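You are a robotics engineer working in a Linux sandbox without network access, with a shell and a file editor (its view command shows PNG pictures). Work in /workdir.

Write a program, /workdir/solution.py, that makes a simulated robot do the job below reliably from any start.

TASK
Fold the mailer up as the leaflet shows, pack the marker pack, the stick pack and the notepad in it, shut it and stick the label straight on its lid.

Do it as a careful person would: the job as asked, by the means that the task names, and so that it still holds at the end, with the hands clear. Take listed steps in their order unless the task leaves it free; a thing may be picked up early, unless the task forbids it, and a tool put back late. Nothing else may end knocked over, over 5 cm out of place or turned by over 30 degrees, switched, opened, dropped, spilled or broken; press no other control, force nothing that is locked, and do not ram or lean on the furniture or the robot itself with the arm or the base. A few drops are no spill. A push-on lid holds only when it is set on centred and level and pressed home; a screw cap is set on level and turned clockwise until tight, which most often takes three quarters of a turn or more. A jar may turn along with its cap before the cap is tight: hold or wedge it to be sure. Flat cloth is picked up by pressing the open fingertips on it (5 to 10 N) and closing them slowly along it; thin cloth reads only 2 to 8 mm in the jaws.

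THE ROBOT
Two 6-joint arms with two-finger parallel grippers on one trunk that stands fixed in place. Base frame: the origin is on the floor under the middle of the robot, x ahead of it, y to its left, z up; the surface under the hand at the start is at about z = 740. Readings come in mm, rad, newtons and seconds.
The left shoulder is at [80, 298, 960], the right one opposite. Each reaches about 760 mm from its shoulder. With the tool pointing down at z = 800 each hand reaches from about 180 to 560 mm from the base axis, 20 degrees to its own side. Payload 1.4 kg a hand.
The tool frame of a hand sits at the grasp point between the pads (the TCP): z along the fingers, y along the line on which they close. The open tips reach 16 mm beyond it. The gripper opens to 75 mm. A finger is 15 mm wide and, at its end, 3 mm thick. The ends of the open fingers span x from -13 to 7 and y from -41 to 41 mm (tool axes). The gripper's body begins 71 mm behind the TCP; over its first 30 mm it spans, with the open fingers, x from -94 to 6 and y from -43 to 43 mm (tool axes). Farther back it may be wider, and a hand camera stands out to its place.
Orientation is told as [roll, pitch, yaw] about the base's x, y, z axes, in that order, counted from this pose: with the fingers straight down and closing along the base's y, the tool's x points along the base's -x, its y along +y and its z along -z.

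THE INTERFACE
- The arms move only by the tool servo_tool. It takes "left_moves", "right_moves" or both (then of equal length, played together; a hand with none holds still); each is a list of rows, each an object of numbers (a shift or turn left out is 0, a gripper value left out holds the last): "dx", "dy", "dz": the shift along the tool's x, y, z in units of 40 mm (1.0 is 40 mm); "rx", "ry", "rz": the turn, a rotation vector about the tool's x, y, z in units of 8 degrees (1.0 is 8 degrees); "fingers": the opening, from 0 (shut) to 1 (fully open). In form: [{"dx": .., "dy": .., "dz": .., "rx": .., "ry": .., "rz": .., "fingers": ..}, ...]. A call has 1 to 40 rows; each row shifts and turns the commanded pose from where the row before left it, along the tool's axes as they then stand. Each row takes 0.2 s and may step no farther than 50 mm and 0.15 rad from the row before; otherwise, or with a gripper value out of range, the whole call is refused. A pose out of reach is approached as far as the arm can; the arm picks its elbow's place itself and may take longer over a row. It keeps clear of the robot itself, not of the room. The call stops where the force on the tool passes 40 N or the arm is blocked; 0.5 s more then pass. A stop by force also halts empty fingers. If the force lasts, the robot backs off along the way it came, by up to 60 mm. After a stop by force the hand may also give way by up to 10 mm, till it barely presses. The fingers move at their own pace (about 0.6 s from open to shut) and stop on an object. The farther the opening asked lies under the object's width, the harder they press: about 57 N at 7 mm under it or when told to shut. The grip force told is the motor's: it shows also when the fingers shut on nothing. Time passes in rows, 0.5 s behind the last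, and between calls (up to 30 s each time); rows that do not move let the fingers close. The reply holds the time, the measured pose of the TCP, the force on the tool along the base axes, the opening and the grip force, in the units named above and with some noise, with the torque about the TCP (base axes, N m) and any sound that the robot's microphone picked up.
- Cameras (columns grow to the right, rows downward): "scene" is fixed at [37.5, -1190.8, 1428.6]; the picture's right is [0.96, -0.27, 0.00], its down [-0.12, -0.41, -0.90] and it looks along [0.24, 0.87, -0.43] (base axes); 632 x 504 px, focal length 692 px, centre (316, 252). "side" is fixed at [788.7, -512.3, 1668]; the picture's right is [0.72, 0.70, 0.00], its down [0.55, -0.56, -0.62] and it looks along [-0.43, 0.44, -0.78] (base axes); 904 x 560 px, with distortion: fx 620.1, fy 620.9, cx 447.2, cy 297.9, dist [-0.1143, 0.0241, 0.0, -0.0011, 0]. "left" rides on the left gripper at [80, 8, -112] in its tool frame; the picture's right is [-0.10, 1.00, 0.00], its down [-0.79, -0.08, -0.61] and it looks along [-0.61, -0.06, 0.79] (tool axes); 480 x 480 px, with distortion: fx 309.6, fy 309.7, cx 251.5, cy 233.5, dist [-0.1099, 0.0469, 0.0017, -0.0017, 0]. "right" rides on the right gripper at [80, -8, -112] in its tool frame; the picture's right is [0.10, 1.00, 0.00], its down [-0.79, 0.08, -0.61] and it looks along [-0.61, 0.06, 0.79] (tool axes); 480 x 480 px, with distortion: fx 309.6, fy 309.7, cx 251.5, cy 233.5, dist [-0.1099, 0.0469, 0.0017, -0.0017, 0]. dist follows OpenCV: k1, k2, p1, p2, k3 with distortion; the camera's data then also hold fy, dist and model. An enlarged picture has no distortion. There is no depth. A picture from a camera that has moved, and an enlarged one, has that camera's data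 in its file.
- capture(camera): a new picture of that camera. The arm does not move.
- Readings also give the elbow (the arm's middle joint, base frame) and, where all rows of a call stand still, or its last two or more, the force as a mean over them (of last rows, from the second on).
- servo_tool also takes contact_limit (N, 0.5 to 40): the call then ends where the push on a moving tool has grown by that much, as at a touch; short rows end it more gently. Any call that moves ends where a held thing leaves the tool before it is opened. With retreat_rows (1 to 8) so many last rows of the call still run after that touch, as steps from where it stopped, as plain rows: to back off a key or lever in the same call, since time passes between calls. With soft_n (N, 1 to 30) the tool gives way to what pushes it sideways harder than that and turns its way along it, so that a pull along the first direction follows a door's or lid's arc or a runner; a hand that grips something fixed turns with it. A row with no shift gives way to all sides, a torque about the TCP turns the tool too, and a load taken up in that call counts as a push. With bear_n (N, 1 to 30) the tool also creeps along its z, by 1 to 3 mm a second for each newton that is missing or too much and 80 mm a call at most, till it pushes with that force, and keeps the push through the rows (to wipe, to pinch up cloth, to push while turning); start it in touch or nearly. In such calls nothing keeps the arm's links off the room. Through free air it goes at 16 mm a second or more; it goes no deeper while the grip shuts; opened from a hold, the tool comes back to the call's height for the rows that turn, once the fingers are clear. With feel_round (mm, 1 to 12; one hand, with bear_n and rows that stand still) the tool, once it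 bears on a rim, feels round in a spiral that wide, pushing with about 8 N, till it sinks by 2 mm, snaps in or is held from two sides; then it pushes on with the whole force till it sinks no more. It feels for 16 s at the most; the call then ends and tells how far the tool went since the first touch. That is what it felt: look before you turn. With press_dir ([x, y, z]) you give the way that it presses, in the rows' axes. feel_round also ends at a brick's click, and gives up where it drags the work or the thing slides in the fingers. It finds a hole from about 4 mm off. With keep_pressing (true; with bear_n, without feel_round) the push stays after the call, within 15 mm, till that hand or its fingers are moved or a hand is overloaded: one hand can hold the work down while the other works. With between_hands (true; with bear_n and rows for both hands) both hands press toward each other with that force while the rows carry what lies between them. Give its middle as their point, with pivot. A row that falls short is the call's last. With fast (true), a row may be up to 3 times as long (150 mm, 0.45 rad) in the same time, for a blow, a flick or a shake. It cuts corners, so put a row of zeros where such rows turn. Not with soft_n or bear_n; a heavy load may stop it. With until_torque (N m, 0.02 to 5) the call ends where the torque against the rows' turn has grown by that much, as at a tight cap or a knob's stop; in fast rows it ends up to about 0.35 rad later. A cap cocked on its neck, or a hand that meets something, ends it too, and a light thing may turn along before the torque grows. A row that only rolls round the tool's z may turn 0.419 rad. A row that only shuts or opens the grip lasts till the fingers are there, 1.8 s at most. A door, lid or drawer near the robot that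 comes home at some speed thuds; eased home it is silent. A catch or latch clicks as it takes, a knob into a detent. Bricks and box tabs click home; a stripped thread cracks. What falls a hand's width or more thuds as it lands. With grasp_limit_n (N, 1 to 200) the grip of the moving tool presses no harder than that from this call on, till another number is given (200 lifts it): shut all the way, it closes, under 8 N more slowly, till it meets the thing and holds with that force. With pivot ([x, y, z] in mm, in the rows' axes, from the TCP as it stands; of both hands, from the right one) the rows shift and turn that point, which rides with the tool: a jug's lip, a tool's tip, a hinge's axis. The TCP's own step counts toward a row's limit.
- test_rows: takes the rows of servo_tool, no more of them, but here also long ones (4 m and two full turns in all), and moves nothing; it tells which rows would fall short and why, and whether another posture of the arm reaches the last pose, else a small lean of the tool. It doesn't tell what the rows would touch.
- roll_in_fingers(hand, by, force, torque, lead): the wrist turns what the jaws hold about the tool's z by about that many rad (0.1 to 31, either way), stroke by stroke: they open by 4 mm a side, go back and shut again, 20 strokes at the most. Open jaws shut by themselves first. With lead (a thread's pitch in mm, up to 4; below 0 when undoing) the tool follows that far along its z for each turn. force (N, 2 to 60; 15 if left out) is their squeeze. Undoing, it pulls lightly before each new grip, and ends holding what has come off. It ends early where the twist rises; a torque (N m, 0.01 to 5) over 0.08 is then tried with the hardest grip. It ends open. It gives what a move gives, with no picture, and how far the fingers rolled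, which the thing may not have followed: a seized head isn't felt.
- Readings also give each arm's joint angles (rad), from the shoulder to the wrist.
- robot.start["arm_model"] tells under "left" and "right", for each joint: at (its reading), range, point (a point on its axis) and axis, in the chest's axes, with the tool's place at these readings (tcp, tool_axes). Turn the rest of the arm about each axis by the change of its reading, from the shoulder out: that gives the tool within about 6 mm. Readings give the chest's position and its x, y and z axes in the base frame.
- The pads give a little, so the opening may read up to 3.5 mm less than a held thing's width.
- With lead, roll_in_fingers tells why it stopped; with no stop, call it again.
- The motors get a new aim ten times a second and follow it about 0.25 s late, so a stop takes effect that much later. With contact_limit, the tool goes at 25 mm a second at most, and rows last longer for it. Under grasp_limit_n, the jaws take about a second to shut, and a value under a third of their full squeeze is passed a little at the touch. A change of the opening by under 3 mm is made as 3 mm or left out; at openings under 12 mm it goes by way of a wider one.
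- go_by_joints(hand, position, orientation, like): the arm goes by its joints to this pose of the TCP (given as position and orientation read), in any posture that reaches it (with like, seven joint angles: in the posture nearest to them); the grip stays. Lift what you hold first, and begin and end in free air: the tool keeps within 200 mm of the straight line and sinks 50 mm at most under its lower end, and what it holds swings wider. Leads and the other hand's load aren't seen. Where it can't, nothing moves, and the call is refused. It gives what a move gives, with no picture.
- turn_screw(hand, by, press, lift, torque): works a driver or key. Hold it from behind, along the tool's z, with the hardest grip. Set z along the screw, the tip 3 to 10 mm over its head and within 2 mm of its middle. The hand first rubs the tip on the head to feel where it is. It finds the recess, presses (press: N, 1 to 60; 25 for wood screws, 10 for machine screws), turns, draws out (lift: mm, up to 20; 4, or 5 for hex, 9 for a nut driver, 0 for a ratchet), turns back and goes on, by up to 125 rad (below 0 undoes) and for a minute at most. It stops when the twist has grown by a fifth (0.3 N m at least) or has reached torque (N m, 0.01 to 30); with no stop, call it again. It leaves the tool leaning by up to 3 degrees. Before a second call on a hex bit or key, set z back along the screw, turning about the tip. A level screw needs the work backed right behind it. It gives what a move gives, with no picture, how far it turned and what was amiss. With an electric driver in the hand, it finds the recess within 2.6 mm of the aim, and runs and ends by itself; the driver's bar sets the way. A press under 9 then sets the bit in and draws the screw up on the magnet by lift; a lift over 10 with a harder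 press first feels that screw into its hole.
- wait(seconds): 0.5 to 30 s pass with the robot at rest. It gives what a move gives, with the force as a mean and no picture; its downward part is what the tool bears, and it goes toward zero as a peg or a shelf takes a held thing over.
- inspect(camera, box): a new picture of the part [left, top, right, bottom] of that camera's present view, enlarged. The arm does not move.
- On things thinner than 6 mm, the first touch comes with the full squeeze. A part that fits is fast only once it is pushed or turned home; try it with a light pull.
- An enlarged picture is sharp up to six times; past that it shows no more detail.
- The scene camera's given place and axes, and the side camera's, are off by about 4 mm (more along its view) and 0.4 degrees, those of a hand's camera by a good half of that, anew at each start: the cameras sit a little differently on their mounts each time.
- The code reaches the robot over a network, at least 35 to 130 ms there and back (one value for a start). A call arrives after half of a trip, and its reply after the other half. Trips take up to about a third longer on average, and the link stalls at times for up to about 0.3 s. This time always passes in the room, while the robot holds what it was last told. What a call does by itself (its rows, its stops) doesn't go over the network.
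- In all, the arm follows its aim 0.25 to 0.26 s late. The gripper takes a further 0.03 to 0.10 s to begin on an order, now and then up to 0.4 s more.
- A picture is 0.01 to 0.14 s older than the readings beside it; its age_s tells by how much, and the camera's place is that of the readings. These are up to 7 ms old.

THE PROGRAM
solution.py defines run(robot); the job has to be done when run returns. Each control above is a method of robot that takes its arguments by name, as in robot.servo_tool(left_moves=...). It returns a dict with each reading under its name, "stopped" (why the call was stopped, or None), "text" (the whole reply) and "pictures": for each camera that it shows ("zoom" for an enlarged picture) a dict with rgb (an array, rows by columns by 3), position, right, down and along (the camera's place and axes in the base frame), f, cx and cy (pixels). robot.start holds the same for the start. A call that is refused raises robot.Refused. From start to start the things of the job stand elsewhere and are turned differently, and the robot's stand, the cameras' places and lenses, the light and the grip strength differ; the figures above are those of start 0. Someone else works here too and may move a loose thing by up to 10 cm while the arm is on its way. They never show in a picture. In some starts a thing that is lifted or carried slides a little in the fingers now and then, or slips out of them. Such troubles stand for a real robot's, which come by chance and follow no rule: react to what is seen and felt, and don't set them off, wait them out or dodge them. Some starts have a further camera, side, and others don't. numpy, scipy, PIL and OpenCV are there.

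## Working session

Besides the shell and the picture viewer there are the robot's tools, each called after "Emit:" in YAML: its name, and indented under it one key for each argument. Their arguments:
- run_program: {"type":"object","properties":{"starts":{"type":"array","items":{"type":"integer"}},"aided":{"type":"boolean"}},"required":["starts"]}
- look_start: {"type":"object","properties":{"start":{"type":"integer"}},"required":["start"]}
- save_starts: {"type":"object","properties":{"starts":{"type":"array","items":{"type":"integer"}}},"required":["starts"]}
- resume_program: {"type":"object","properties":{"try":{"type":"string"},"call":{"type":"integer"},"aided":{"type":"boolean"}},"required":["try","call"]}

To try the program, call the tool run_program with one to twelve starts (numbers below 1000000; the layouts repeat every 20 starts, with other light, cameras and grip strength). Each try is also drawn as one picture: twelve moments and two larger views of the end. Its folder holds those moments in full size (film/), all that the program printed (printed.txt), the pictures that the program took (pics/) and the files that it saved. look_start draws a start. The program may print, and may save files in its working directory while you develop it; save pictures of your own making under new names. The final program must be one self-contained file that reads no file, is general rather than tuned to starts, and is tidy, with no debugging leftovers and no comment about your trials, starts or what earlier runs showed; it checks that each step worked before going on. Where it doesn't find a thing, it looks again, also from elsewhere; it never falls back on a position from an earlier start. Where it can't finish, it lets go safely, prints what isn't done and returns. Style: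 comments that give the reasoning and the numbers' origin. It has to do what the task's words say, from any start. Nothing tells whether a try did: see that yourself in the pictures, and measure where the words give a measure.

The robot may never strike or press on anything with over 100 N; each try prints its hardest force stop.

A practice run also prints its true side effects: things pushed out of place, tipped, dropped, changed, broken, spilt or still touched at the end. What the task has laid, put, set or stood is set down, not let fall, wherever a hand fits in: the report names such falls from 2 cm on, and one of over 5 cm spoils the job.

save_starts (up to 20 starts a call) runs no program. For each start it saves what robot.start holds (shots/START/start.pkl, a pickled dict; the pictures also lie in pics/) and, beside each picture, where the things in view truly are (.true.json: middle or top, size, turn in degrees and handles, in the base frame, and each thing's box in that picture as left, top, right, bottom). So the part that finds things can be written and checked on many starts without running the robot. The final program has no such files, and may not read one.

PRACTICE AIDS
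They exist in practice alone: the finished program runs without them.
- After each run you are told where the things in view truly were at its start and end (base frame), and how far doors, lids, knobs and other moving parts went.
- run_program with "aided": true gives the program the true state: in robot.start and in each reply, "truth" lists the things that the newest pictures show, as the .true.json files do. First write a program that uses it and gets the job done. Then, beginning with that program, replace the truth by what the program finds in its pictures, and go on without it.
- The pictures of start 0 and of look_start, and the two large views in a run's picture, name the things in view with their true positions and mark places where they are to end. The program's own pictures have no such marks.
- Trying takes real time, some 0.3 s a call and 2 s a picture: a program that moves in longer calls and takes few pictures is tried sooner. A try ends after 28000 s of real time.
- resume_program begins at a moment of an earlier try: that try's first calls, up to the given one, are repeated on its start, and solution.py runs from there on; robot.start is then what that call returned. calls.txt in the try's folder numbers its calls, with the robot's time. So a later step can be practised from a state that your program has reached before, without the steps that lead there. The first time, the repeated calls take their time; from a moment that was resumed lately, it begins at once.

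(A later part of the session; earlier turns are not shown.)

```bash
cd /workdir && cat src/a_geo.py src/b_motion.py
```

```text
import copy
import functools
import itertools
import re

import cv2
import numpy as np
from scipy import ndimage
from scipy.optimize import least_squares
from scipy.spatial.distance import cdist
from scipy.spatial.transform import Rotation

X, Y, Z = np.eye(3)
TABLE = 740.0                          # height of the table top
DOWN = np.diag([-1.0, 1.0, -1.0])      # tool axes at roll = pitch = yaw = 0
OTHER = {'left': 'right', 'right': 'left'}
POSE = ('x', 'y', 'yaw')


class Unfinished(Exception):
    """The job cannot go on; the text tells why."""


def vec(*values):
    return np.array(values, float)


def unit(v):
    return v / np.linalg.norm(v)


def cos(degrees):
    return np.cos(np.radians(degrees))


def sin(degrees):
    return np.sin(np.radians(degrees))


def turn(axis, degrees=None):
    """Rotation matrix about an axis, or of a rotation vector in rad."""
    axis = np.asarray(axis, float)
    return cv2.Rodrigues(axis if degrees is None else unit(axis) * np.radians(degrees))[0]


def turn_vector(rotation):
    return Rotation.from_matrix(rotation).as_rotvec()


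def wrap(degrees):
    return (degrees + 180) % 360 - 180


def climb(worth, start, steps, halvings):
    """Goes from the start to ever better values, by steps along one axis that are halved at each top."""
    best, steps = (worth(start), start), np.diag(np.array(steps, float))
    for _ in range(halvings + 1):
        for _ in range(12):
            top = max(((worth(best[1] + step), best[1] + step) for step in (*steps, *-steps)), key=lambda own: own[0])
            if top[0] <= best[0]:
                break
            best = top
        steps /= 2
    return best[1]


# ---------------------------------------------------------------- the mailer

CARD = 3.0      # thickness; the creases turn about the middle of the card


def _both_halves(half):
    return half + [(-x, y) for x, y in half[::-1]]


def _panels():
    """The flat blank as measured in pictures from above: name -> (parent, point on the crease,
    crease axis, outline). The origin is the middle of the base, y points to the lid, and a
    positive angle lifts a panel off the table. A trailing + or - tells the side in x."""
    panels = {
        'base': (None, None, None, _both_halves([(103.4, -64.5), (103.4, 64)])),
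        'front': ('base', (0, -64.5), -X, _both_halves([(100.5, -64.5), (100.5, -128.8)])),
        'back': ('base', (0, 64), X, _both_halves([(100.5, 64), (100.5, 129)])),
        'lid': ('back', (0, 129), X, _both_halves([(92.5, 129), (92.5, 253.8)])),
        'flap': ('lid', (0, 253.8), X, _both_halves(
            [(87.7, 253.8), (87.7, 293), (84.3, 302.6), (77.4, 309.8), (68, 313.2)]))}
    ear = [(100.5, 67.2), (157, 67.2), (160.5, 71), (160.5, 111.5), (135, 125.2), (100.5, 127.5)]
    sides = {
        'front ear': ('front', ear[0][0], [(x, -y) for x, y in ear]),
        'back ear': ('back', ear[0][0], ear),
        'outer': ('base', 103.4, [(103.4, -65.6), (169, -65.6), (169, 65.6), (103.4, 65.6)]),
        'top': ('outer', 169, [(169, -62), (175.6, -62), (175.6, 62), (169, 62)]),
        'inner': ('top', 175.6, [(175.6, -62), (238.7, -59.5), (238.7, 59.5), (175.6, 62)]),
        'wing': ('lid', 92.5, [(92.5, 131), (103, 133.6), (117.2, 141.8), (131, 156.8),
                               (140.5, 170.7), (148.4, 185), (148.3, 228), (92.5, 247.5)])}
    for sign, mark in ((1, '+'), (-1, '-')):
        for name, (parent, crease, outline) in sides.items():
            panels[name + mark] = (parent + mark if parent in sides else parent, (sign * crease, 0),
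                                   -sign * Y, [(sign * x, y) for x, y in outline])
    return panels


PANELS = _panels()
BLANK = [panel[3] for panel in PANELS.values()]


def named(part, side):
    return part + ('+' if side > 0 else '-')


class Mailer:
    """Where the mailer stands and how far each crease is folded, in degrees."""

    worked = ()         # panels that the fingers are meant to touch

    def __init__(self, x, y, yaw, folds=None):
        self.x, self.y, self.yaw = x, y, yaw
        self.folds = dict.fromkeys(PANELS, 0.0) | (folds or {})

    def but(self, folds):
        return Mailer(self.x, self.y, self.yaw, self.folds | folds)

    def without(self, *panels):
        box = self.but({})
        box.worked = panels
        return box

    @property
    def axes(self):
        return turn(Z, self.yaw)

    def at(self, x, y, z=0.0):
        """A point of the mailer's frame (z from the table up) in the base frame."""
        return vec(self.x, self.y, TABLE) + self.axes @ vec(x, y, z)

    def local(self, points):
        return (points - self.at(0, 0)) @ self.axes

    def frames(self):
        """For each panel (R, t): R @ (x, y, 0) + t is where its flat point (x, y) now is."""
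        frames = {'base': (self.axes, self.at(0, 0, CARD / 2))}
        for name, (parent, point, axis, _) in PANELS.items():
            if parent:
                (rot, shift), own, point = frames[parent], turn(axis, self.folds[name]), vec(*point, 0)
                frames[name] = rot @ own, shift + rot @ (point - own @ point)
        return frames

    def moved(self, changes):
        """The mailer after these changes of x, y, yaw and folds."""
        x, y, yaw = (getattr(self, name) + changes.get(name, 0) for name in POSE)
        return Mailer(x, y, yaw, {name: angle + changes.get(name, 0) for name, angle in self.folds.items()})

    def hulls(self):
        return [np.array(PANELS[name][3]) @ rot[:, :2].T + shift for name, (rot, shift) in self.frames().items()]

    def slabs(self):
        return [(*frame, tuple(PANELS[name][3]), CARD) for name, frame in self.frames().items()]


class Block:
    """A box-shaped thing; its first size lies along the heading yaw, and its foot `lift` mm above
    the table."""

    def __init__(self, x, y, yaw, size, lift=0.0):
        self.x, self.y, self.yaw, self.size, self.lift = x, y, yaw, vec(*size), lift

    axes, at, local = Mailer.axes, Mailer.at, Mailer.local

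    def moved(self, changes):
        return Block(*(getattr(self, name) + changes.get(name, 0) for name in POSE), self.size, self.lift)

    @property
    def outline(self):
        return vec((1, -1), (1, 1), (-1, 1), (-1, -1)) * self.size[:2] / 2

    def hulls(self):
        return [np.array([self.at(*corner, self.lift + z) for corner in self.outline for z in (0, self.size[2])])]

    def flat_gap(self, points):
        """The distance of points from the block, as seen from above."""
        return np.linalg.norm(np.maximum(abs(self.local(points)[..., :2]) - self.size[:2] / 2, 0), axis=-1)

    def gap(self, spheres):
        beyond = np.abs(self.local(spheres[:, :3]) - (self.lift + self.size[2] / 2) * Z) - self.size / 2
        return (np.linalg.norm(np.maximum(beyond, 0), axis=1) - spheres[:, 3]).min()


# ------------------------------------------------------------------ the arms

MOVING = [0, 1, 3, 4, 5, 6]      # of the seven joints that are read, the third is fixed
# How hard each joint holds its aim (N m/rad), from how far it gives under a known push.
STIFFNESS = vec(300, 330, 300, 15, 13, 7)
# How far friction keeps each joint behind its aim, from the readings after free moves.
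FRICTION = np.radians([0.1, 0.28, 0.25, 1.1, 0.9, 0.95])


def _beads(a, b, radius_a, radius_b):
    """Spheres (x, y, z, radius) that fill a tapered rod."""
    a, b = vec(*a, radius_a), vec(*b, radius_b)
    count = int(np.linalg.norm(b[:3] - a[:3]) / max(6, 0.7 * min(radius_a, radius_b))) + 1
    return a + np.arange(count + 1)[:, None] / count * (b - a)


def placed(spheres, position, rot):
    return np.column_stack([spheres[:, :3] @ rot.T + position, spheres[:, 3]])


@functools.cache
def gripper_spheres(gap):
    """The gripper in its tool frame: the body and two triangular blades."""
    parts = [_beads((-82, y, -86), (-6, y, -86), 15, 15) for y in (-30, 0, 30)]
    for s in (-1, 1):
        y = s * gap / 2
        parts += [_beads((tip, y + 2 * s, 13), (root, y + 13 * s, -68), 3, 13)
                  for tip, root in ((3, -5), (-3, -42), (-4, -80))]
    return np.vstack(parts)


class Chain:
    """Kinematics of one arm, from the model that the robot gives at the start."""

    def __init__(self, start, side):
        model, chest = start['arm_model'][side], vec(*start['chest position'])
        camera = (92, 8 if side == 'left' else -8, -123)
        self.behind = np.vstack([_beads((-14, 0, -135), camera, 8, 8), [[*camera, 20]],     # camera and roll motor
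                                 _beads((-44, 0, -120), (-44, 0, -166), 32, 32)])
        self.zero = vec(*model['at'])[MOVING]
        self.limits = np.array(model['range'])[MOVING]
        self.points = np.array(model['point'])[MOVING] + chest
        self.axes = np.array([unit(vec(*model['axis'][i])) for i in MOVING])
        self.tcp = vec(*model['tcp']) + chest
        self.tool = Rotation.from_matrix(np.array(model['tool_axes']).T).as_matrix()
        self.ahead, _, points, axes = self.links(self.solve(vec(350, self.points[0, 1], 860), DOWN, self.zero)[0])
        self.levers = np.cross(axes, self.ahead - points)

    def off_by(self, error):
        """The arm as it truly is: six offsets of the joints, then a shift and a turn of the whole.
        Straight ahead of the shoulder the place of the tool reads right, whatever the offsets."""
        true, rot = copy.copy(self), turn(error[9:])
        shift = self.ahead + error[6:9] - error[:6] @ self.levers
        true.points, true.tcp = ((points - self.ahead) @ rot.T + shift for points in (self.points, self.tcp))
        true.zero, true.axes, true.tool = self.zero - error[:6], self.axes @ rot.T, rot @ self.tool
        return true

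    def links(self, q):
        rot, shift, points, axes = np.eye(3), np.zeros(3), [], []
        for point, axis, angle in zip(self.points, self.axes, q - self.zero):
            points.append(rot @ point + shift)
            axes.append(rot @ axis)
            own = turn(axis * angle)
            rot, shift = rot @ own, shift + rot @ (point - own @ point)
        return rot @ self.tcp + shift, rot @ self.tool, np.array(points), np.array(axes)

    def pose(self, q):
        return self.links(q)[:2]

    def solve(self, position, rotation, q):
        """Joint angles near q for a pose, and the miss in mm (a radian counts as 200 mm)."""
        for _ in range(60):
            p, rot, points, axes = self.links(q)
            error = np.r_[position - p, 200 * cv2.Rodrigues(rotation @ rot.T)[0].ravel()]
            if np.abs(error).max() < 0.02:
                break
            jac = np.r_[np.cross(axes, p - points).T, 200 * axes.T]
            step = np.linalg.solve(jac.T @ jac + 25 * np.eye(6), jac.T @ error)
            q = np.clip(q + step * min(1, 0.4 / np.abs(step).max()), *self.limits.T)
        return q, np.linalg.norm(error)

    def give(self, q, point, force):
        """How far the joints give when the tool pushes with this force at this point."""
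        _, _, points, axes = self.links(q)
        return np.cross(axes, point - points) @ force / 1000 / STIFFNESS

    def spheres(self, q, gap, load):
        """The whole arm as spheres: load, gripper, roll motor, wrist motor and bracket, forearm, elbow."""
        p, rot, points, axes = self.links(q)
        hand = placed(np.vstack([load, gripper_spheres(5 * int(np.ceil(max(gap, 0) / 5))), self.behind]), p, rot)
        wrist = p + rot @ vec(-44, 0, -166)
        outward = unit(points[4] - wrist)
        # The forearm is cranked: it starts 60 mm beside the elbow and is 245 mm long.
        crank = points[3] + turn(axes[2], 13.8) @ unit(points[2] - points[3]) * 245
        return np.vstack([hand, _beads(wrist, wrist + 55 * outward, 35, 37), _beads(wrist + 35 * outward, points[3], 36, 45),
                          _beads(points[3], crank, 38, 38), _beads(points[2], (points[1] + points[2]) / 2, 38, 38)])


def sphere_gap(a, b):
    return (cdist(a[:, :3], b[:, :3]) - a[:, None, 3] - b[None, :, 3]).min()


def arms_gap(a, b):
    """The gap between two arms, each given as (true spheres, spheres as read). The robot stops a
    move that would bring the latter within some 15 mm of each other."""
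    return min(sphere_gap(a[0], b[0]), sphere_gap(a[1], b[1]) - 15)


def outline_distance(points, outline):
    """Distance of 2-D points from a convex outline; 0 inside it."""
    a = np.array(outline, float)
    edge = np.roll(a, -1, 0) - a
    rel = points[:, None] - a
    along = np.clip((rel * edge).sum(2) / (edge * edge).sum(1), 0, 1)
    side = edge[:, 0] * rel[..., 1] - edge[:, 1] * rel[..., 0]
    outside = (side > 0).any(1) & (side < 0).any(1)
    return np.linalg.norm(rel - along[..., None] * edge, axis=2).min(1) * outside


def panel_gaps(spheres, mailer):
    gaps = {}
    for name, (rot, shift) in mailer.frames().items():
        if name in mailer.worked:
            continue
        local = (spheres[:, :3] - shift) @ rot
        gaps[name] = (np.hypot(outline_distance(local[:, :2], PANELS[name][3]), local[:, 2])
                      - spheres[:, 3] - CARD / 2).min()
    return gaps


class Aim:
    """A place for one hand: the tool has the axes `rot`, its fingers are `gap` mm apart, and the
    end of one finger (`finger` = -1 or 1 along the tool's y; 0 is midway between the two) is at
    `at`. The hand pushes with the force `push`, at a point that lies `lever` from that end.
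    `box` is the mailer as it will then stand, where the hand has changed it on the way."""

    def __init__(self, at, rot, gap=0.0, finger=0, push=(0, 0, 0), lever=(0, 0, 0), box=None):
        self.at, self.rot, self.gap, self.finger, self.box = np.array(at, float), rot, gap, finger, box
        self.push, self.lever = np.array(push, float), np.array(lever, float)

    def but(self, by=(0, 0, 0), **changes):
        new = Aim(**(vars(self) | changes))
        new.at = new.at + by
        return new

    @property
    def tcp(self):
        return self.at - self.rot @ vec(0, self.finger * max(self.gap, 0) / 2, 16)

    def seen_from(self, finger):
        return self.but(self.rot[:, 1] * (finger - self.finger) * max(self.gap, 0) / 2, finger=finger)

    def toward(self, goal, share):
        own = self.seen_from(goal.finger)
        mix = lambda a, b: a + share * (b - a)
        rot = own.rot @ turn(share * turn_vector(own.rot.T @ goal.rot))
        return Aim(mix(own.at, goal.at), rot, mix(own.gap, goal.gap), goal.finger, mix(own.push, goal.push),
                   mix(own.lever, goal.lever))


class Arm:
    """One arm: what it was last told, what it reads, and how its readings are off."""

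    def __init__(self, start, side):
        self.side, self.chain = side, Chain(start, side)
        self.error, self.true = np.zeros(12), self.chain
        self.load = np.zeros((0, 4))        # spheres of what the jaws carry, in the tool's frame
        self.read(start)
        self.rest()

    def read(self, reply):
        get = lambda name: reply[f'{self.side}_{name}']
        self.reading = vec(*get('position')), Rotation.from_euler('xyz', get('orientation')).as_matrix() @ DOWN
        self.q = self.chain.solve(*self.reading, vec(*get('joint angles'))[MOVING])[0]
        self.force, self.gap = vec(*get('force')), get('opening')

    def rest(self, gap=None):
        """At the start, and after a stop, the command lies where the tool is."""
        self.told, self.aim = self.reading, self.aim_at(self.q, self.gap if gap is None else gap)
        self.wanted, self.drag = self.q, np.zeros(6)

    def correct(self, play=np.zeros(6)):
        """Takes up the errors found so far, and what the joints are off by at the present work."""
        self.true = self.chain.off_by(self.error + np.r_[play, np.zeros(6)])
        self.aim = self.aim_at(self.wanted, self.aim.gap).but(push=self.aim.push, lever=self.aim.lever)

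    def aim_at(self, q, gap):
        position, rot = self.true.pose(q)
        return Aim(position + 16 * rot[:, 2], rot, gap)

    def here(self, finger=0):
        return self.aim_at(self.q, self.gap).seen_from(finger)

    def joints_for(self, aim, near=None):
        """Joint angles for an aim and their miss: near the given ones if that reaches it, else
        from a half-bent arm that points at the aim."""
        found = [] if near is None else [self.true.solve(aim.tcp, aim.rot, near)]
        if not found or found[0][1] > 1:
            way = aim.at - self.true.points[0]
            q = np.r_[np.arctan2(way[1], way[0]) * self.true.axes[0, 2], np.radians([35, 100, 45, 90, 0])]
            found.append(self.true.solve(aim.tcp, aim.rot, q))
        return min(found, key=lambda result: round(result[1] / 3))

    def bulks(self, aims):
        """For each aim what the arm fills, as (true spheres, spheres as read and as told); None
        where the aim is out of reach."""
        q, (low, high) = None, self.chain.limits.T
        for aim in aims:
            q, miss = self.joints_for(aim, q)
            asked = q + self.true.give(q, aim.at + aim.lever, aim.push)
            within = miss < 1 and (asked > low + 0.04).all() and (asked < high - 0.04).all()
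            yield self.bulk(q, aim.gap, *[asked][:int(aim.push.any())]) if within else None

    def bulk(self, q, gap, *asked):
        return (self.true.spheres(q, gap, self.load),
                np.vstack([self.chain.spheres(own, gap, self.load[:0]) for own in (q, *asked)]))

    def sweep(self, aims=()):
        """All that the arm fills at these aims, or else where it now is."""
        bulks = [bulk for bulk in self.bulks(aims) if bulk] or [self.bulk(self.q, self.gap)]
        return tuple(np.vstack(part) for part in zip(*bulks))

    def reaches(self, aims):
        return all(self.bulks(aims))

    def between(self, start, goal):
        """Aims up to a goal, at most 30 mm apart. The tool turns as it does when the joints turn
        evenly, so it never passes the end of the wrist's range."""
        q0, q1 = self.joints_for(start)[0], self.joints_for(goal)[0]
        count = int(max(np.abs(q1 - q0).max() / 0.13, np.linalg.norm(goal.tcp - start.tcp) / 30)) + 1
        aims = []
        for share in np.arange(1, count) / count:
            rot = self.true.pose(q0 + share * (q1 - q0))[1]
            aims.append(Aim(start.tcp + share * (goal.tcp - start.tcp) + 16 * rot[:, 2], rot,
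                            start.gap + share * (goal.gap - start.gap)))
        return aims + [goal]

    def command(self, aim):
        """The pose to ask for. It lies beyond the aim by what the soft joints give under the push
        and by what friction holds each one back in the way that it is turning."""
        q, _ = self.joints_for(aim, self.wanted)
        self.drag, self.wanted = np.clip(self.drag + 2 * (q - self.wanted), -FRICTION, FRICTION), q
        asked = q + self.drag + self.true.give(q, aim.at + aim.lever, aim.push)
        return self.chain.pose(np.clip(asked, *self.chain.limits.T))


def _rows_needed(a, b, step, degrees):
    return max(1, int(np.ceil(max(np.linalg.norm(b[0] - a[0]) / step,
                                  np.degrees(np.linalg.norm(turn_vector(a[1].T @ b[1]))) / degrees) - 1e-6)))


class Rig:
    """The robot, moved by aims in the true base frame."""

    def __init__(self, robot):
        self.robot = robot
        self.arms = {side: Arm(robot.start, side) for side in OTHER}
        self.reply, self.clicks = robot.start, 0

    def take(self, reply):
        self.reply = reply
        self.clicks += reply['text'].count('click')
        for arm in self.arms.values():
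            arm.read(reply)
        return reply

    def move(self, paths, step=40, degrees=7.5, carrying=False, **options):
        """Leads each hand through its list of aims; lists for both hands are played together.
        step and degrees are the most that an aim advances in a row of 0.2 s."""
        paths = {side: [path] if isinstance(path, Aim) else list(path) for side, path in paths.items()}
        arms = {side: self.arms[side] for side in paths}
        rows, heading_for = {side: [] for side in paths}, []
        for index in range(max(map(len, paths.values()))):
            goals = {side: path[min(index, len(path) - 1)] for side, path in paths.items()}
            count = max(_rows_needed((arms[side].aim.tcp, arms[side].aim.rot), (goal.tcp, goal.rot), step, degrees)
                        for side, goal in goals.items())
            for share in np.arange(1, count + 1) / count:
                ends = {}
                for side, arm in arms.items():
                    aim = arm.aim.toward(goals[side], share)
                    ends[side] = arm.command(aim), aim.gap
                # A change of push moves the command as well: keep that within a row's limits.
                parts = max(_rows_needed(arms[side].told, pose, max(min(45, 1.3 * step), 10), 8.2)
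                            for side, (pose, _) in ends.items())
                for side, (pose, gap) in ends.items():
                    rows[side] += self._rows(arms[side].told, pose, parts, gap)
                    arms[side].told = pose
                heading_for += [index] * parts
            for side, arm in arms.items():
                arm.aim = goals[side]
        for first in range(0, len(next(iter(rows.values()))), 40):
            self.take(self.robot.servo_tool(**{f'{side}_moves': own[first:first + 40]
                                               for side, own in rows.items()}, **options))
            stop = self.reply['stopped']
            if stop:
                # A stop sets the commands of both hands to where they are: the idle one bears down again.
                idle = {side: arm.aim for side, arm in self.arms.items() if side not in paths and arm.aim.push.any()}
                for arm in self.arms.values():
                    arm.rest(arm.aim.gap)
                row = re.search(r'row (\d+)', self.reply['text'])
                if idle:
                    self.move(idle, step=15)
                if carrying or 'left the tool' not in stop or not row:
                    return False
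                # Card that glides out of the jaws is no mishap.
                index = heading_for[first + int(row[1]) - 1]
                return self.move({side: path[min(index, len(path) - 1):] for side, path in paths.items()},
                                 step, degrees, **options)
        return True

    @staticmethod
    def _rows(start, end, count, gap):
        spin = turn_vector(start[1].T @ end[1]) / count
        rows = []
        for i in range(count):
            shift = (start[1] @ turn(spin * i)).T @ (end[0] - start[0]) / count
            values = [*shift / 40, *np.degrees(spin) / 8, np.clip(gap / 75, 0, 1)]
            rows.append(dict(zip(('dx', 'dy', 'dz', 'rx', 'ry', 'rz', 'fingers'), map(float, values))))
        return rows

    def go(self, side, *aims, **options):
        return self.move({side: aims}, **options)

    def wait(self, seconds):
        self.take(self.robot.wait(seconds=seconds))

    def touch(self, side, aim, depth=14, force=6):
        """Lowers the fingers in 2 mm steps from the aim till they bear on something. Returns the
        aim at that height, or None. The force reading holds up to 5 N of joint friction."""
        arm = self.arms[side]
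        for down in range(0, depth + 1, 2):
            self.go(side, aim.but(-down * Z), step=15)
            if arm.force[2] > force:
                return aim.but(at=vec(*aim.at[:2], arm.here(aim.finger).at[2] + 0.08 * arm.force[2]))
        return None
```

```bash
cd /workdir && cat src/c_room.py src/d_eye.py
```

```text
# ------------------------------------------------------- finding room to move

CHEST = (130, 370, 870, 930)      # the plate that carries the arms: front, half width, bottom, top
CELL = 5.0                        # mm a cell of the map of the table
MAP = np.stack(np.meshgrid(np.arange(0, 1000, CELL), np.arange(-800, 800, CELL), TABLE, indexing='ij'), -1)[:, :, 0]


def tool_axes(closing, pointing):
    z = unit(pointing)
    y = unit(closing - z * (closing @ z))
    return np.column_stack([np.cross(y, z), y, z])


def leaning(toward, degrees):
    """A direction that points down and leans by so many degrees toward a level one."""
    return sin(degrees) * toward - cos(degrees) * Z


def on_map(values, points):
    cells = np.rint((points[..., :2] - MAP[0, 0, :2]) / CELL).astype(int)
    return values[np.clip(cells[..., 0], 0, len(values) - 1), np.clip(cells[..., 1], 0, values.shape[1] - 1)]


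class Room:
    """What stands on the table, and ways for an arm between it."""

    def __init__(self, rig):
        self.rig = rig
        self.box = None
        self.things = {}        # name -> Block
        self.clutter = np.full(MAP.shape[:2], 1000.0)     # how far each cell is from anything else
        self.holding = {}       # side -> the aim at which that hand holds the mailer

    def gap(self, spheres, boxes):
        """The least distance of an arm from the table, the things and the mailer in each of these
        states. Clutter counts as 300 mm high."""
        gaps, low = [(spheres[:, 2] - spheres[:, 3]).min() - TABLE], spheres[spheres[:, 2] < TABLE + 330]
        if len(low):
            gaps += [min(panel_gaps(low, box).values()) for box in boxes if box]
            gaps += [thing.gap(low) for thing in self.things.values()]
            gaps.append((on_map(self.clutter, low) - low[:, 3]).min() + 10)
        return min(gaps)

    def clearance(self, side, aims, boxes=(), other=None, touching=45, floor=-np.inf):
        """The least gap at these aims, the last mm of the fingers aside; -inf out of reach. The
        count ends early once it is under the floor."""
        least = np.inf
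        for aim, bulk in zip(aims, self.rig.arms[side].bulks(aims)):
            if bulk is None:
                return -np.inf
            spheres, (x, y, z, r) = bulk[0], np.vstack(bulk).T
            chest = np.linalg.norm(np.maximum(0, [x - CHEST[0], abs(y) - CHEST[1], CHEST[2] - z, z - CHEST[3]]), axis=0) - r
            if touching:
                spheres = spheres[(spheres[:, :3] - aim.at) @ aim.rot[:, 2] < -touching]
            least = min(least, chest.min(), self.gap(spheres, [aim.box] if aim.box and touching else boxes),
                        np.inf if other is None else arms_gap(bulk, other))
            if least < floor:
                break
        return least

    def best(self, side, plans, boxes=(), other=None, enough=np.inf, **options):
        """Of several lists of aims for one job, the first with enough room or else the one with the most."""
        best = plans[0], -np.inf
        for plan in plans:
            room = self.clearance(side, plan, boxes, other, floor=best[1], **options)
            if room > best[1]:
                best = plan, room
            if room >= enough:
                break
        return best

    def park(self, side, gap=None):
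        """A place out to the hand's own side, above all that stands on the table."""
        return Aim((290, 330 if side == 'left' else -330, TABLE + 190), DOWN, self.rig.arms[side].aim.gap if gap is None else gap)

    def make_way(self, side, aims):
        """Parks the other hand, unless it holds the mailer, if it is near these aims."""
        other = OTHER[side]
        if other not in self.holding and arms_gap(self.rig.arms[side].sweep(aims), self.rig.arms[other].sweep()) < 20:
            self.travel(other, self.park(other), make_way=False)

    def travel(self, side, goal, margin=14, make_way=True, **options):
        """Takes a hand through free air to a goal: straight, over the top or by way of its own
        side, whichever comes first with that margin; else by the best of some chance detours."""
        arm, chance = self.rig.arms[side], np.random.default_rng(0)
        arm.correct()
        start, park = arm.aim.but(push=0 * Z), self.park(side, goal.gap)
        if make_way:
            self.make_way(side, arm.between(start, goal))
        up = lambda aim, height: aim.but(max(0, TABLE + height - aim.at[2]) * Z)
        front = lambda aim: aim.but(-60 * X + 30 * Z)
        near = lambda aim: aim.but(chance.normal(0, 45, 3) - chance.uniform(0, 90) * aim.rot[:, 2])
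        ways = [[], [up(start, 90), up(goal, 90)], [up(start, 150), up(goal, 150)], [front(start), front(goal)],
                [park], [up(start, 130), park, up(goal, 130)], [front(start), park, front(goal)],
                [up(start, 270), up(goal, 270)], [park, up(goal, 270)], [up(start, 270), park]]
        ways += [[near(start), *[near(park)] * (i % 2), near(goal)] for i in range(40)]
        others, best = self.rig.arms[OTHER[side]].sweep(), (-np.inf, None)
        enough = min(margin, *[self.clearance(side, [aim], [self.box], others, 0) - 2 for aim in (start, goal)])
        for way in ways:
            if best[1] is None or arm.reaches(way):
                path = [aim for a, b in zip([start] + way, way + [goal]) for aim in arm.between(a, b)]
                room = self.clearance(side, path, [self.box], others, 0, best[0])
                if room > best[0] or best[1] is None:
                    best = room, path
                if room >= enough:
                    break
        return self.rig.move({side: best[1]}, **options)


# ---------------------------------------------------------------- the cameras

LENS_RAY = unit(vec(-0.37, 0, 0.97))     # in tool axes: the middle of what the fingers leave free
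SIDES = 10                               # no outline has more corners


def looks_like(kind, rgb):
    """Tests of colour, on red and blue against green as shares of the brightness, and on the
    brightness against that of the table. The limits lie between the values measured in pictures."""
    red, green, blue = rgb[:3]
    red, blue, light = (red - green) / (red + green + blue + 30), (blue - green) / (red + green + blue + 30), rgb[3]
    if kind == 'card':
        return np.minimum(red, 0) - blue > 0.115
    if kind == 'table':
        return np.maximum(red, blue) < -0.025
    if kind == 'notepad':
        return (red > 0.05) & (blue > -0.02) & (red > blue + 0.045)
    if kind == 'stick pack':
        return (red > 0.01) & (blue > 0.035) & (blue > red - 0.035)
    grey = (np.maximum(red, blue) > -0.03) & (abs(red) < 0.06) & (abs(blue) < 0.06)
    return grey & {'label': light > 1.25, 'feeder': light < 1.1, 'marker pack': True}[kind]


def camera_pose(picture):
    axes = np.column_stack([picture[name] for name in ('right', 'down', 'along')])
    return vec(*picture['position']), Rotation.from_matrix(axes).as_matrix()


def view_aim(target, heading, slope, distance, roll=0.0, gap=0.0):
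    """An aim from which a hand's camera looks at a point: along a heading, so many degrees down."""
    level = vec(cos(heading), sin(heading), 0)
    rot = tool_axes(np.cross(Z, level), leaning(level, 90 - slope - 21)) @ turn(LENS_RAY, roll)
    return Aim(target - distance * rot @ LENS_RAY - rot @ (vec(80, 0, -112) - 16 * Z), rot, gap)


@functools.cache
def rim(outline):
    """For a convex outline: points every 5 mm on it with their outward normals, and its sides as
    rows (normal x, normal y, distance)."""
    corners = np.array(outline, float)
    points, normals, sides = [], [], []
    for a, b in zip(corners, np.roll(corners, -1, 0)):
        normal = unit(vec(b[1] - a[1], a[0] - b[0]))
        normal *= np.sign(normal @ (a - corners.mean(0)))
        count = int(np.linalg.norm(b - a) / 5)
        points += [a + (b - a) * (i + 0.5) / count for i in range(count)]
        normals += [normal] * count
        sides.append([*normal, normal @ a])
    flat = lambda rows: np.c_[np.reshape(rows, (-1, 2)), np.zeros(len(rows))]
    return flat(points), flat(normals), np.array(sides + sides[:1] * (SIDES - len(sides)))


class Solid:
    """A thing as convex slabs, for casting rays at it."""

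    def __init__(self, thing):
        self.slabs = thing.slabs()
        self.rots, self.shifts = (np.array([slab[i] for slab in self.slabs]) for i in (0, 1))
        self.halves = vec(*[slab[3] / 2 for slab in self.slabs])

    def place(self, index, local):
        return np.einsum('nij,nj->ni', self.rots[index], local) + self.shifts[index]

    def hits(self, eye, points):
        """For each ray from the eye through a point and each slab: how far behind the point the ray
        enters the slab, in mm; inf where it misses."""
        sides = np.array([rim(slab[2])[2] for slab in self.slabs])
        faces = np.tile([[0, 0, 1.0], [0, 0, -1]], (len(sides), 1, 1))
        normals = np.concatenate([sides * (1, 1, 0), faces], 1) @ self.rots.transpose(0, 2, 1)
        room = np.c_[sides[..., 2], self.halves, self.halves] + np.einsum('spk,sk->sp', normals, self.shifts - eye)
        depth = np.linalg.norm(points - eye, axis=1)
        rate = np.tensordot(((points - eye) / depth[:, None]).astype(np.float32), normals.astype(np.float32), (1, 2)) + 1e-9
        reach = room.astype(np.float32) / rate
        enter, leave = np.where(rate < 0, reach, 0).max(2), np.where(rate > 0, reach, np.inf).min(2)
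        return np.where(enter < leave, enter - depth[:, None], np.inf)

    def edges(self, eye):
        """Points on the rims of the faces that look toward the eye, as (slab, place in the slab,
        way out of the face across the ray, whether no part of the thing lies beyond)."""
        rims = [rim(slab[2]) for slab in self.slabs]
        index = np.concatenate([np.full(len(points), i) for i, (points, _, _) in enumerate(rims)])
        local, normal = (np.vstack([own[i] for own in rims]) for i in (0, 1))
        facing = np.sign(np.einsum('sk,sk->s', eye - self.shifts, self.rots[:, :, 2]))
        local = local + np.outer((facing * self.halves)[index], Z)
        points, normal = self.place(index, local), np.einsum('nij,nj->ni', self.rots[index], normal)
        rays = (points - eye) / np.linalg.norm(points - eye, axis=1)[:, None]
        way = np.cross(np.cross(normal, self.rots[index, :, 2]), rays)
        slant = np.linalg.norm(way, axis=1)
        way *= (np.sign((way * normal).sum(1)) / np.maximum(slant, 1e-6))[:, None]
        own = index[:, None] == np.arange(len(self.slabs))
        inside, beyond = (np.where(own, np.inf, self.hits(eye, points + step * way)).min(1) for step in (-1, 3))
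        keep = (inside > -1) & (beyond > 8) & (slant > 0.3)
        return index[keep], local[keep], way[keep], np.isinf(beyond[keep])


class Camera:
    def __init__(self, picture, arm):
        self.first, self.arm, self.seat = picture, arm, camera_pose(picture)
        self.error = np.zeros(6)        # how it sits on its mount: shift and turn in its own axes
        self.gains = np.ones(3, np.float32)        # what takes the colour cast out of its pictures
        if arm:
            (position, axes), (tcp, rot) = self.seat, arm.reading
            self.seat = rot.T @ (position - tcp), rot.T @ axes


class View:
    """One picture, and where its camera truly stood: for a hand's camera, at the joint angles q."""

    def __init__(self, camera, picture, q, spheres):
        self.camera, self.rgb, self.q = camera, picture['rgb'], q
        self.lens = picture['f'], picture.get('fy', picture['f']), picture['cx'], picture['cy']
        self.distortion = picture.get('dist')
        self.play = np.zeros(6)         # how far the joints were off for this picture alone
        self.errors = [camera.error] + ([self.play, camera.arm.error] if camera.arm else [])
        self.hidden, self.maps = self.cover(spheres), {}

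    def pose(self):
        camera, (position, axes) = self.camera, self.camera.seat
        if camera.arm:
            tcp, rot = camera.arm.chain.off_by(camera.arm.error).pose(self.q + self.play)
            position, axes = tcp + rot @ position, rot @ axes
        return position + axes @ camera.error[:3], axes @ turn(camera.error[3:])

    def project(self, points):
        eye, axes = self.pose()
        x, y, z = np.moveaxis((points - eye) @ axes, -1, 0)
        x, y = (np.clip(value / np.maximum(z, 1e-3), -1.2, 1.2) for value in (x, y))
        if self.distortion is not None:
            k1, k2, p1, p2, k3 = self.distortion
            r = x * x + y * y
            gain = 1 + r * (k1 + r * (k2 + r * k3))
            x, y = x * gain + 2 * p1 * x * y + p2 * (r + 2 * x * x), y * gain + p1 * (r + 2 * y * y) + 2 * p2 * x * y
        return np.stack([self.lens[0] * x + self.lens[2], self.lens[1] * y + self.lens[3]], -1).astype(np.float32)

    def cover(self, spheres):
        """The part of the picture that these spheres may fill."""
        eye, axes = self.pose()
        depth = (spheres[:, :3] - eye) @ axes[:, 2]
        spheres, depth = spheres[depth > 25], depth[depth > 25]
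        mask = np.zeros(self.rgb.shape[:2], np.uint8)
        for pixel, radius in zip(self.project(spheres[:, :3]), self.lens[0] * ((spheres[:, 3] + 3) / depth + 0.01)):
            cv2.circle(mask, tuple(map(int, pixel)), int(radius), 1, -1)
        return mask

    def layers(self):
        """Red, green, blue, and the brightness as a multiple of the table's."""
        rgb = self.rgb * self.camera.gains
        light = rgb.sum(2)
        green = looks_like('table', [*np.moveaxis(rgb, 2, 0), light]) & (self.hidden == 0)
        return np.dstack([rgb, light / (np.percentile(light[green], 65) if green.sum() > 3000 else 330)])

    def free(self, pixels):
        return cv2.remap(self.hidden, pixels, None, cv2.INTER_NEAREST, borderValue=1) == 0

    def colours(self, points):
        """The layers at a 2-D array of points, and whether nothing of the robot is before them."""
        pixels = self.project(points)
        layers = cv2.remap(self.layers, pixels, None, cv2.INTER_LINEAR, borderMode=cv2.BORDER_REPLICATE)
        return np.moveaxis(layers, 2, 0), self.free(pixels)

    def votes(self, kind, points):
        """1 for the points that have the colour of this kind, -1 for the others, 0 for unseen ones."""
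        rgb, free = self.colours(points)
        return free * (np.float32(2) * looks_like(kind, rgb) - 1)

    def overlap(self, kind, hulls):
        """How many more pixels of this kind than others the hulls of these sets of points cover;
        counted at half the size and without distortion."""
        (eye, axes), (fx, fy, cx, cy) = self.pose(), self.lens
        if kind not in self.maps:
            v, u = np.mgrid[:len(self.rgb):2, :self.rgb.shape[1]:2]
            self.maps[kind] = self.votes(kind, eye + np.stack([(u - cx) / fx, (v - cy) / fy, np.ones(u.shape)], -1) @ axes.T)
        mask = np.zeros(self.maps[kind].shape, np.uint8)
        for points in hulls:
            ahead = (points - eye) @ axes
            pixels = ahead[:, :2] / np.maximum(ahead[:, 2:], 20) * (fx, fy) + (cx, cy)
            cv2.fillConvexPoly(mask, cv2.convexHull(np.int32(pixels * 8)), 1, shift=4)
        return self.maps[kind][mask > 0].sum()

    def match(self, solid, reach):
        """Looks across each edge of the mailer, so many mm each way, for the nearest step from card
        to something else. Gives the edge points in sight and the steps' offsets (nan: none)."""
        eye, _ = self.pose()
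        index, local, way, clear = solid.edges(eye)
        points = solid.place(index, local)
        seen = clear & self.free(self.project(points[None]))[0] if len(points) else clear
        index, local, way, points = index[seen], local[seen], way[seen], points[seen]
        if not len(points):
            return index, local, way, np.zeros(0)
        pixel = np.linalg.norm(points - eye, axis=1).mean() / self.lens[0]
        step = max(pixel, 0.5, reach / 25)
        offsets = step * np.arange(-int(reach / step) - 5, int(reach / step) + 6)
        (red, green, blue, _), free = self.colours(points[:, None] + offsets[:, None] * way[:, None])
        yellow = np.minimum(red, green) - blue
        card, drop = yellow / (red + green + blue + 30), yellow[:, :-2] - yellow[:, 2:]
        before, peak, after = drop[:, 2:-4], drop[:, 3:-3], drop[:, 4:-2]
        good = ((peak >= before) & (peak > after) & (peak > 0.2 * yellow[:, 1:-7]) & (card[:, 1:-7] > 0.13)
                & (card[:, 8:] < 0.1) & free[:, :-8] & free[:, 8:])
        places = offsets[4:-4] + step * (after - before) / np.maximum(2 * (2 * peak - before - after), 1e-6)
        best = np.where(good, abs(places), np.inf).argmin(1)[:, None]
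        found = np.where(good.any(1), np.take_along_axis(places, best, 1)[:, 0], np.nan)
        return index, local, way, found


def fit(thing, loose, views, errors, reaches):
    """Moves a thing till its edges lie on those in the views. loose: name -> how far that value may
    be off. errors: (array, spreads) of camera and arm errors that are adjusted, in place, as well.
    Each round looks for edges within one of the reaches. Gives the thing and what is left of the spreads."""
    change = np.zeros(len(loose))
    arrays = [change] + [array for array, _ in errors]
    starts = np.cumsum([0] + [len(array) for array in arrays])
    spread = np.concatenate([list(loose.values())] + [own for _, own in errors])
    solid_at = lambda values: Solid(thing.moved(dict(zip(loose, values))))
    for reach in reaches:
        solid, nudged = solid_at(change), [solid_at(change + 0.01 * e) for e in np.eye(len(loose))]
        rows, offsets = [np.zeros((0, len(spread)))], [np.zeros(0)]
        for view in views:
            index, local, way, found = view.match(solid, reach)
            index, local, way, found = (part[~np.isnan(found)] for part in (index, local, way, found))
            points, (eye, axes) = solid.place(index, local), view.pose()
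            own = np.zeros((len(points), len(spread)))
            for column, other in enumerate(nudged):
                own[:, column] = ((other.place(index, local) - points) * way).sum(1) / 0.01
            for array, start in zip(arrays[1:], starts[1:]):
                if any(array is mine for mine in view.errors):
                    for i in range(len(array)):
                        array[i] += 1e-4
                        eye2, axes2 = view.pose()
                        array[i] -= 1e-4
                        own[:, start + i] = (((points - eye2) @ axes2 @ axes.T + eye - points) * way).sum(1) / 1e-4
            rows.append(own)
            offsets.append(found)
        rows, offsets, now = np.vstack(rows) * spread, np.concatenate(offsets), np.concatenate(arrays) / spread
        step, scale = np.zeros(len(spread)), max(reach / 4, 0.7)
        for _ in range(6):      # neighbouring points share their errors, so each counts as if off by 2 scales
            weighed = rows.T / (4 * scale ** 2 * (1 + ((offsets - rows @ step) / scale) ** 2))
            normal = weighed @ rows + np.eye(len(spread))
            step = np.linalg.solve(normal, weighed @ offsets - now)
        for array, start in zip(arrays, starts):
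            array += (step * spread)[start:start + len(array)]
    left = np.sqrt(np.diag(np.linalg.inv(normal))) * spread
    return thing.moved(dict(zip(loose, change))), dict(zip(loose, left))
```

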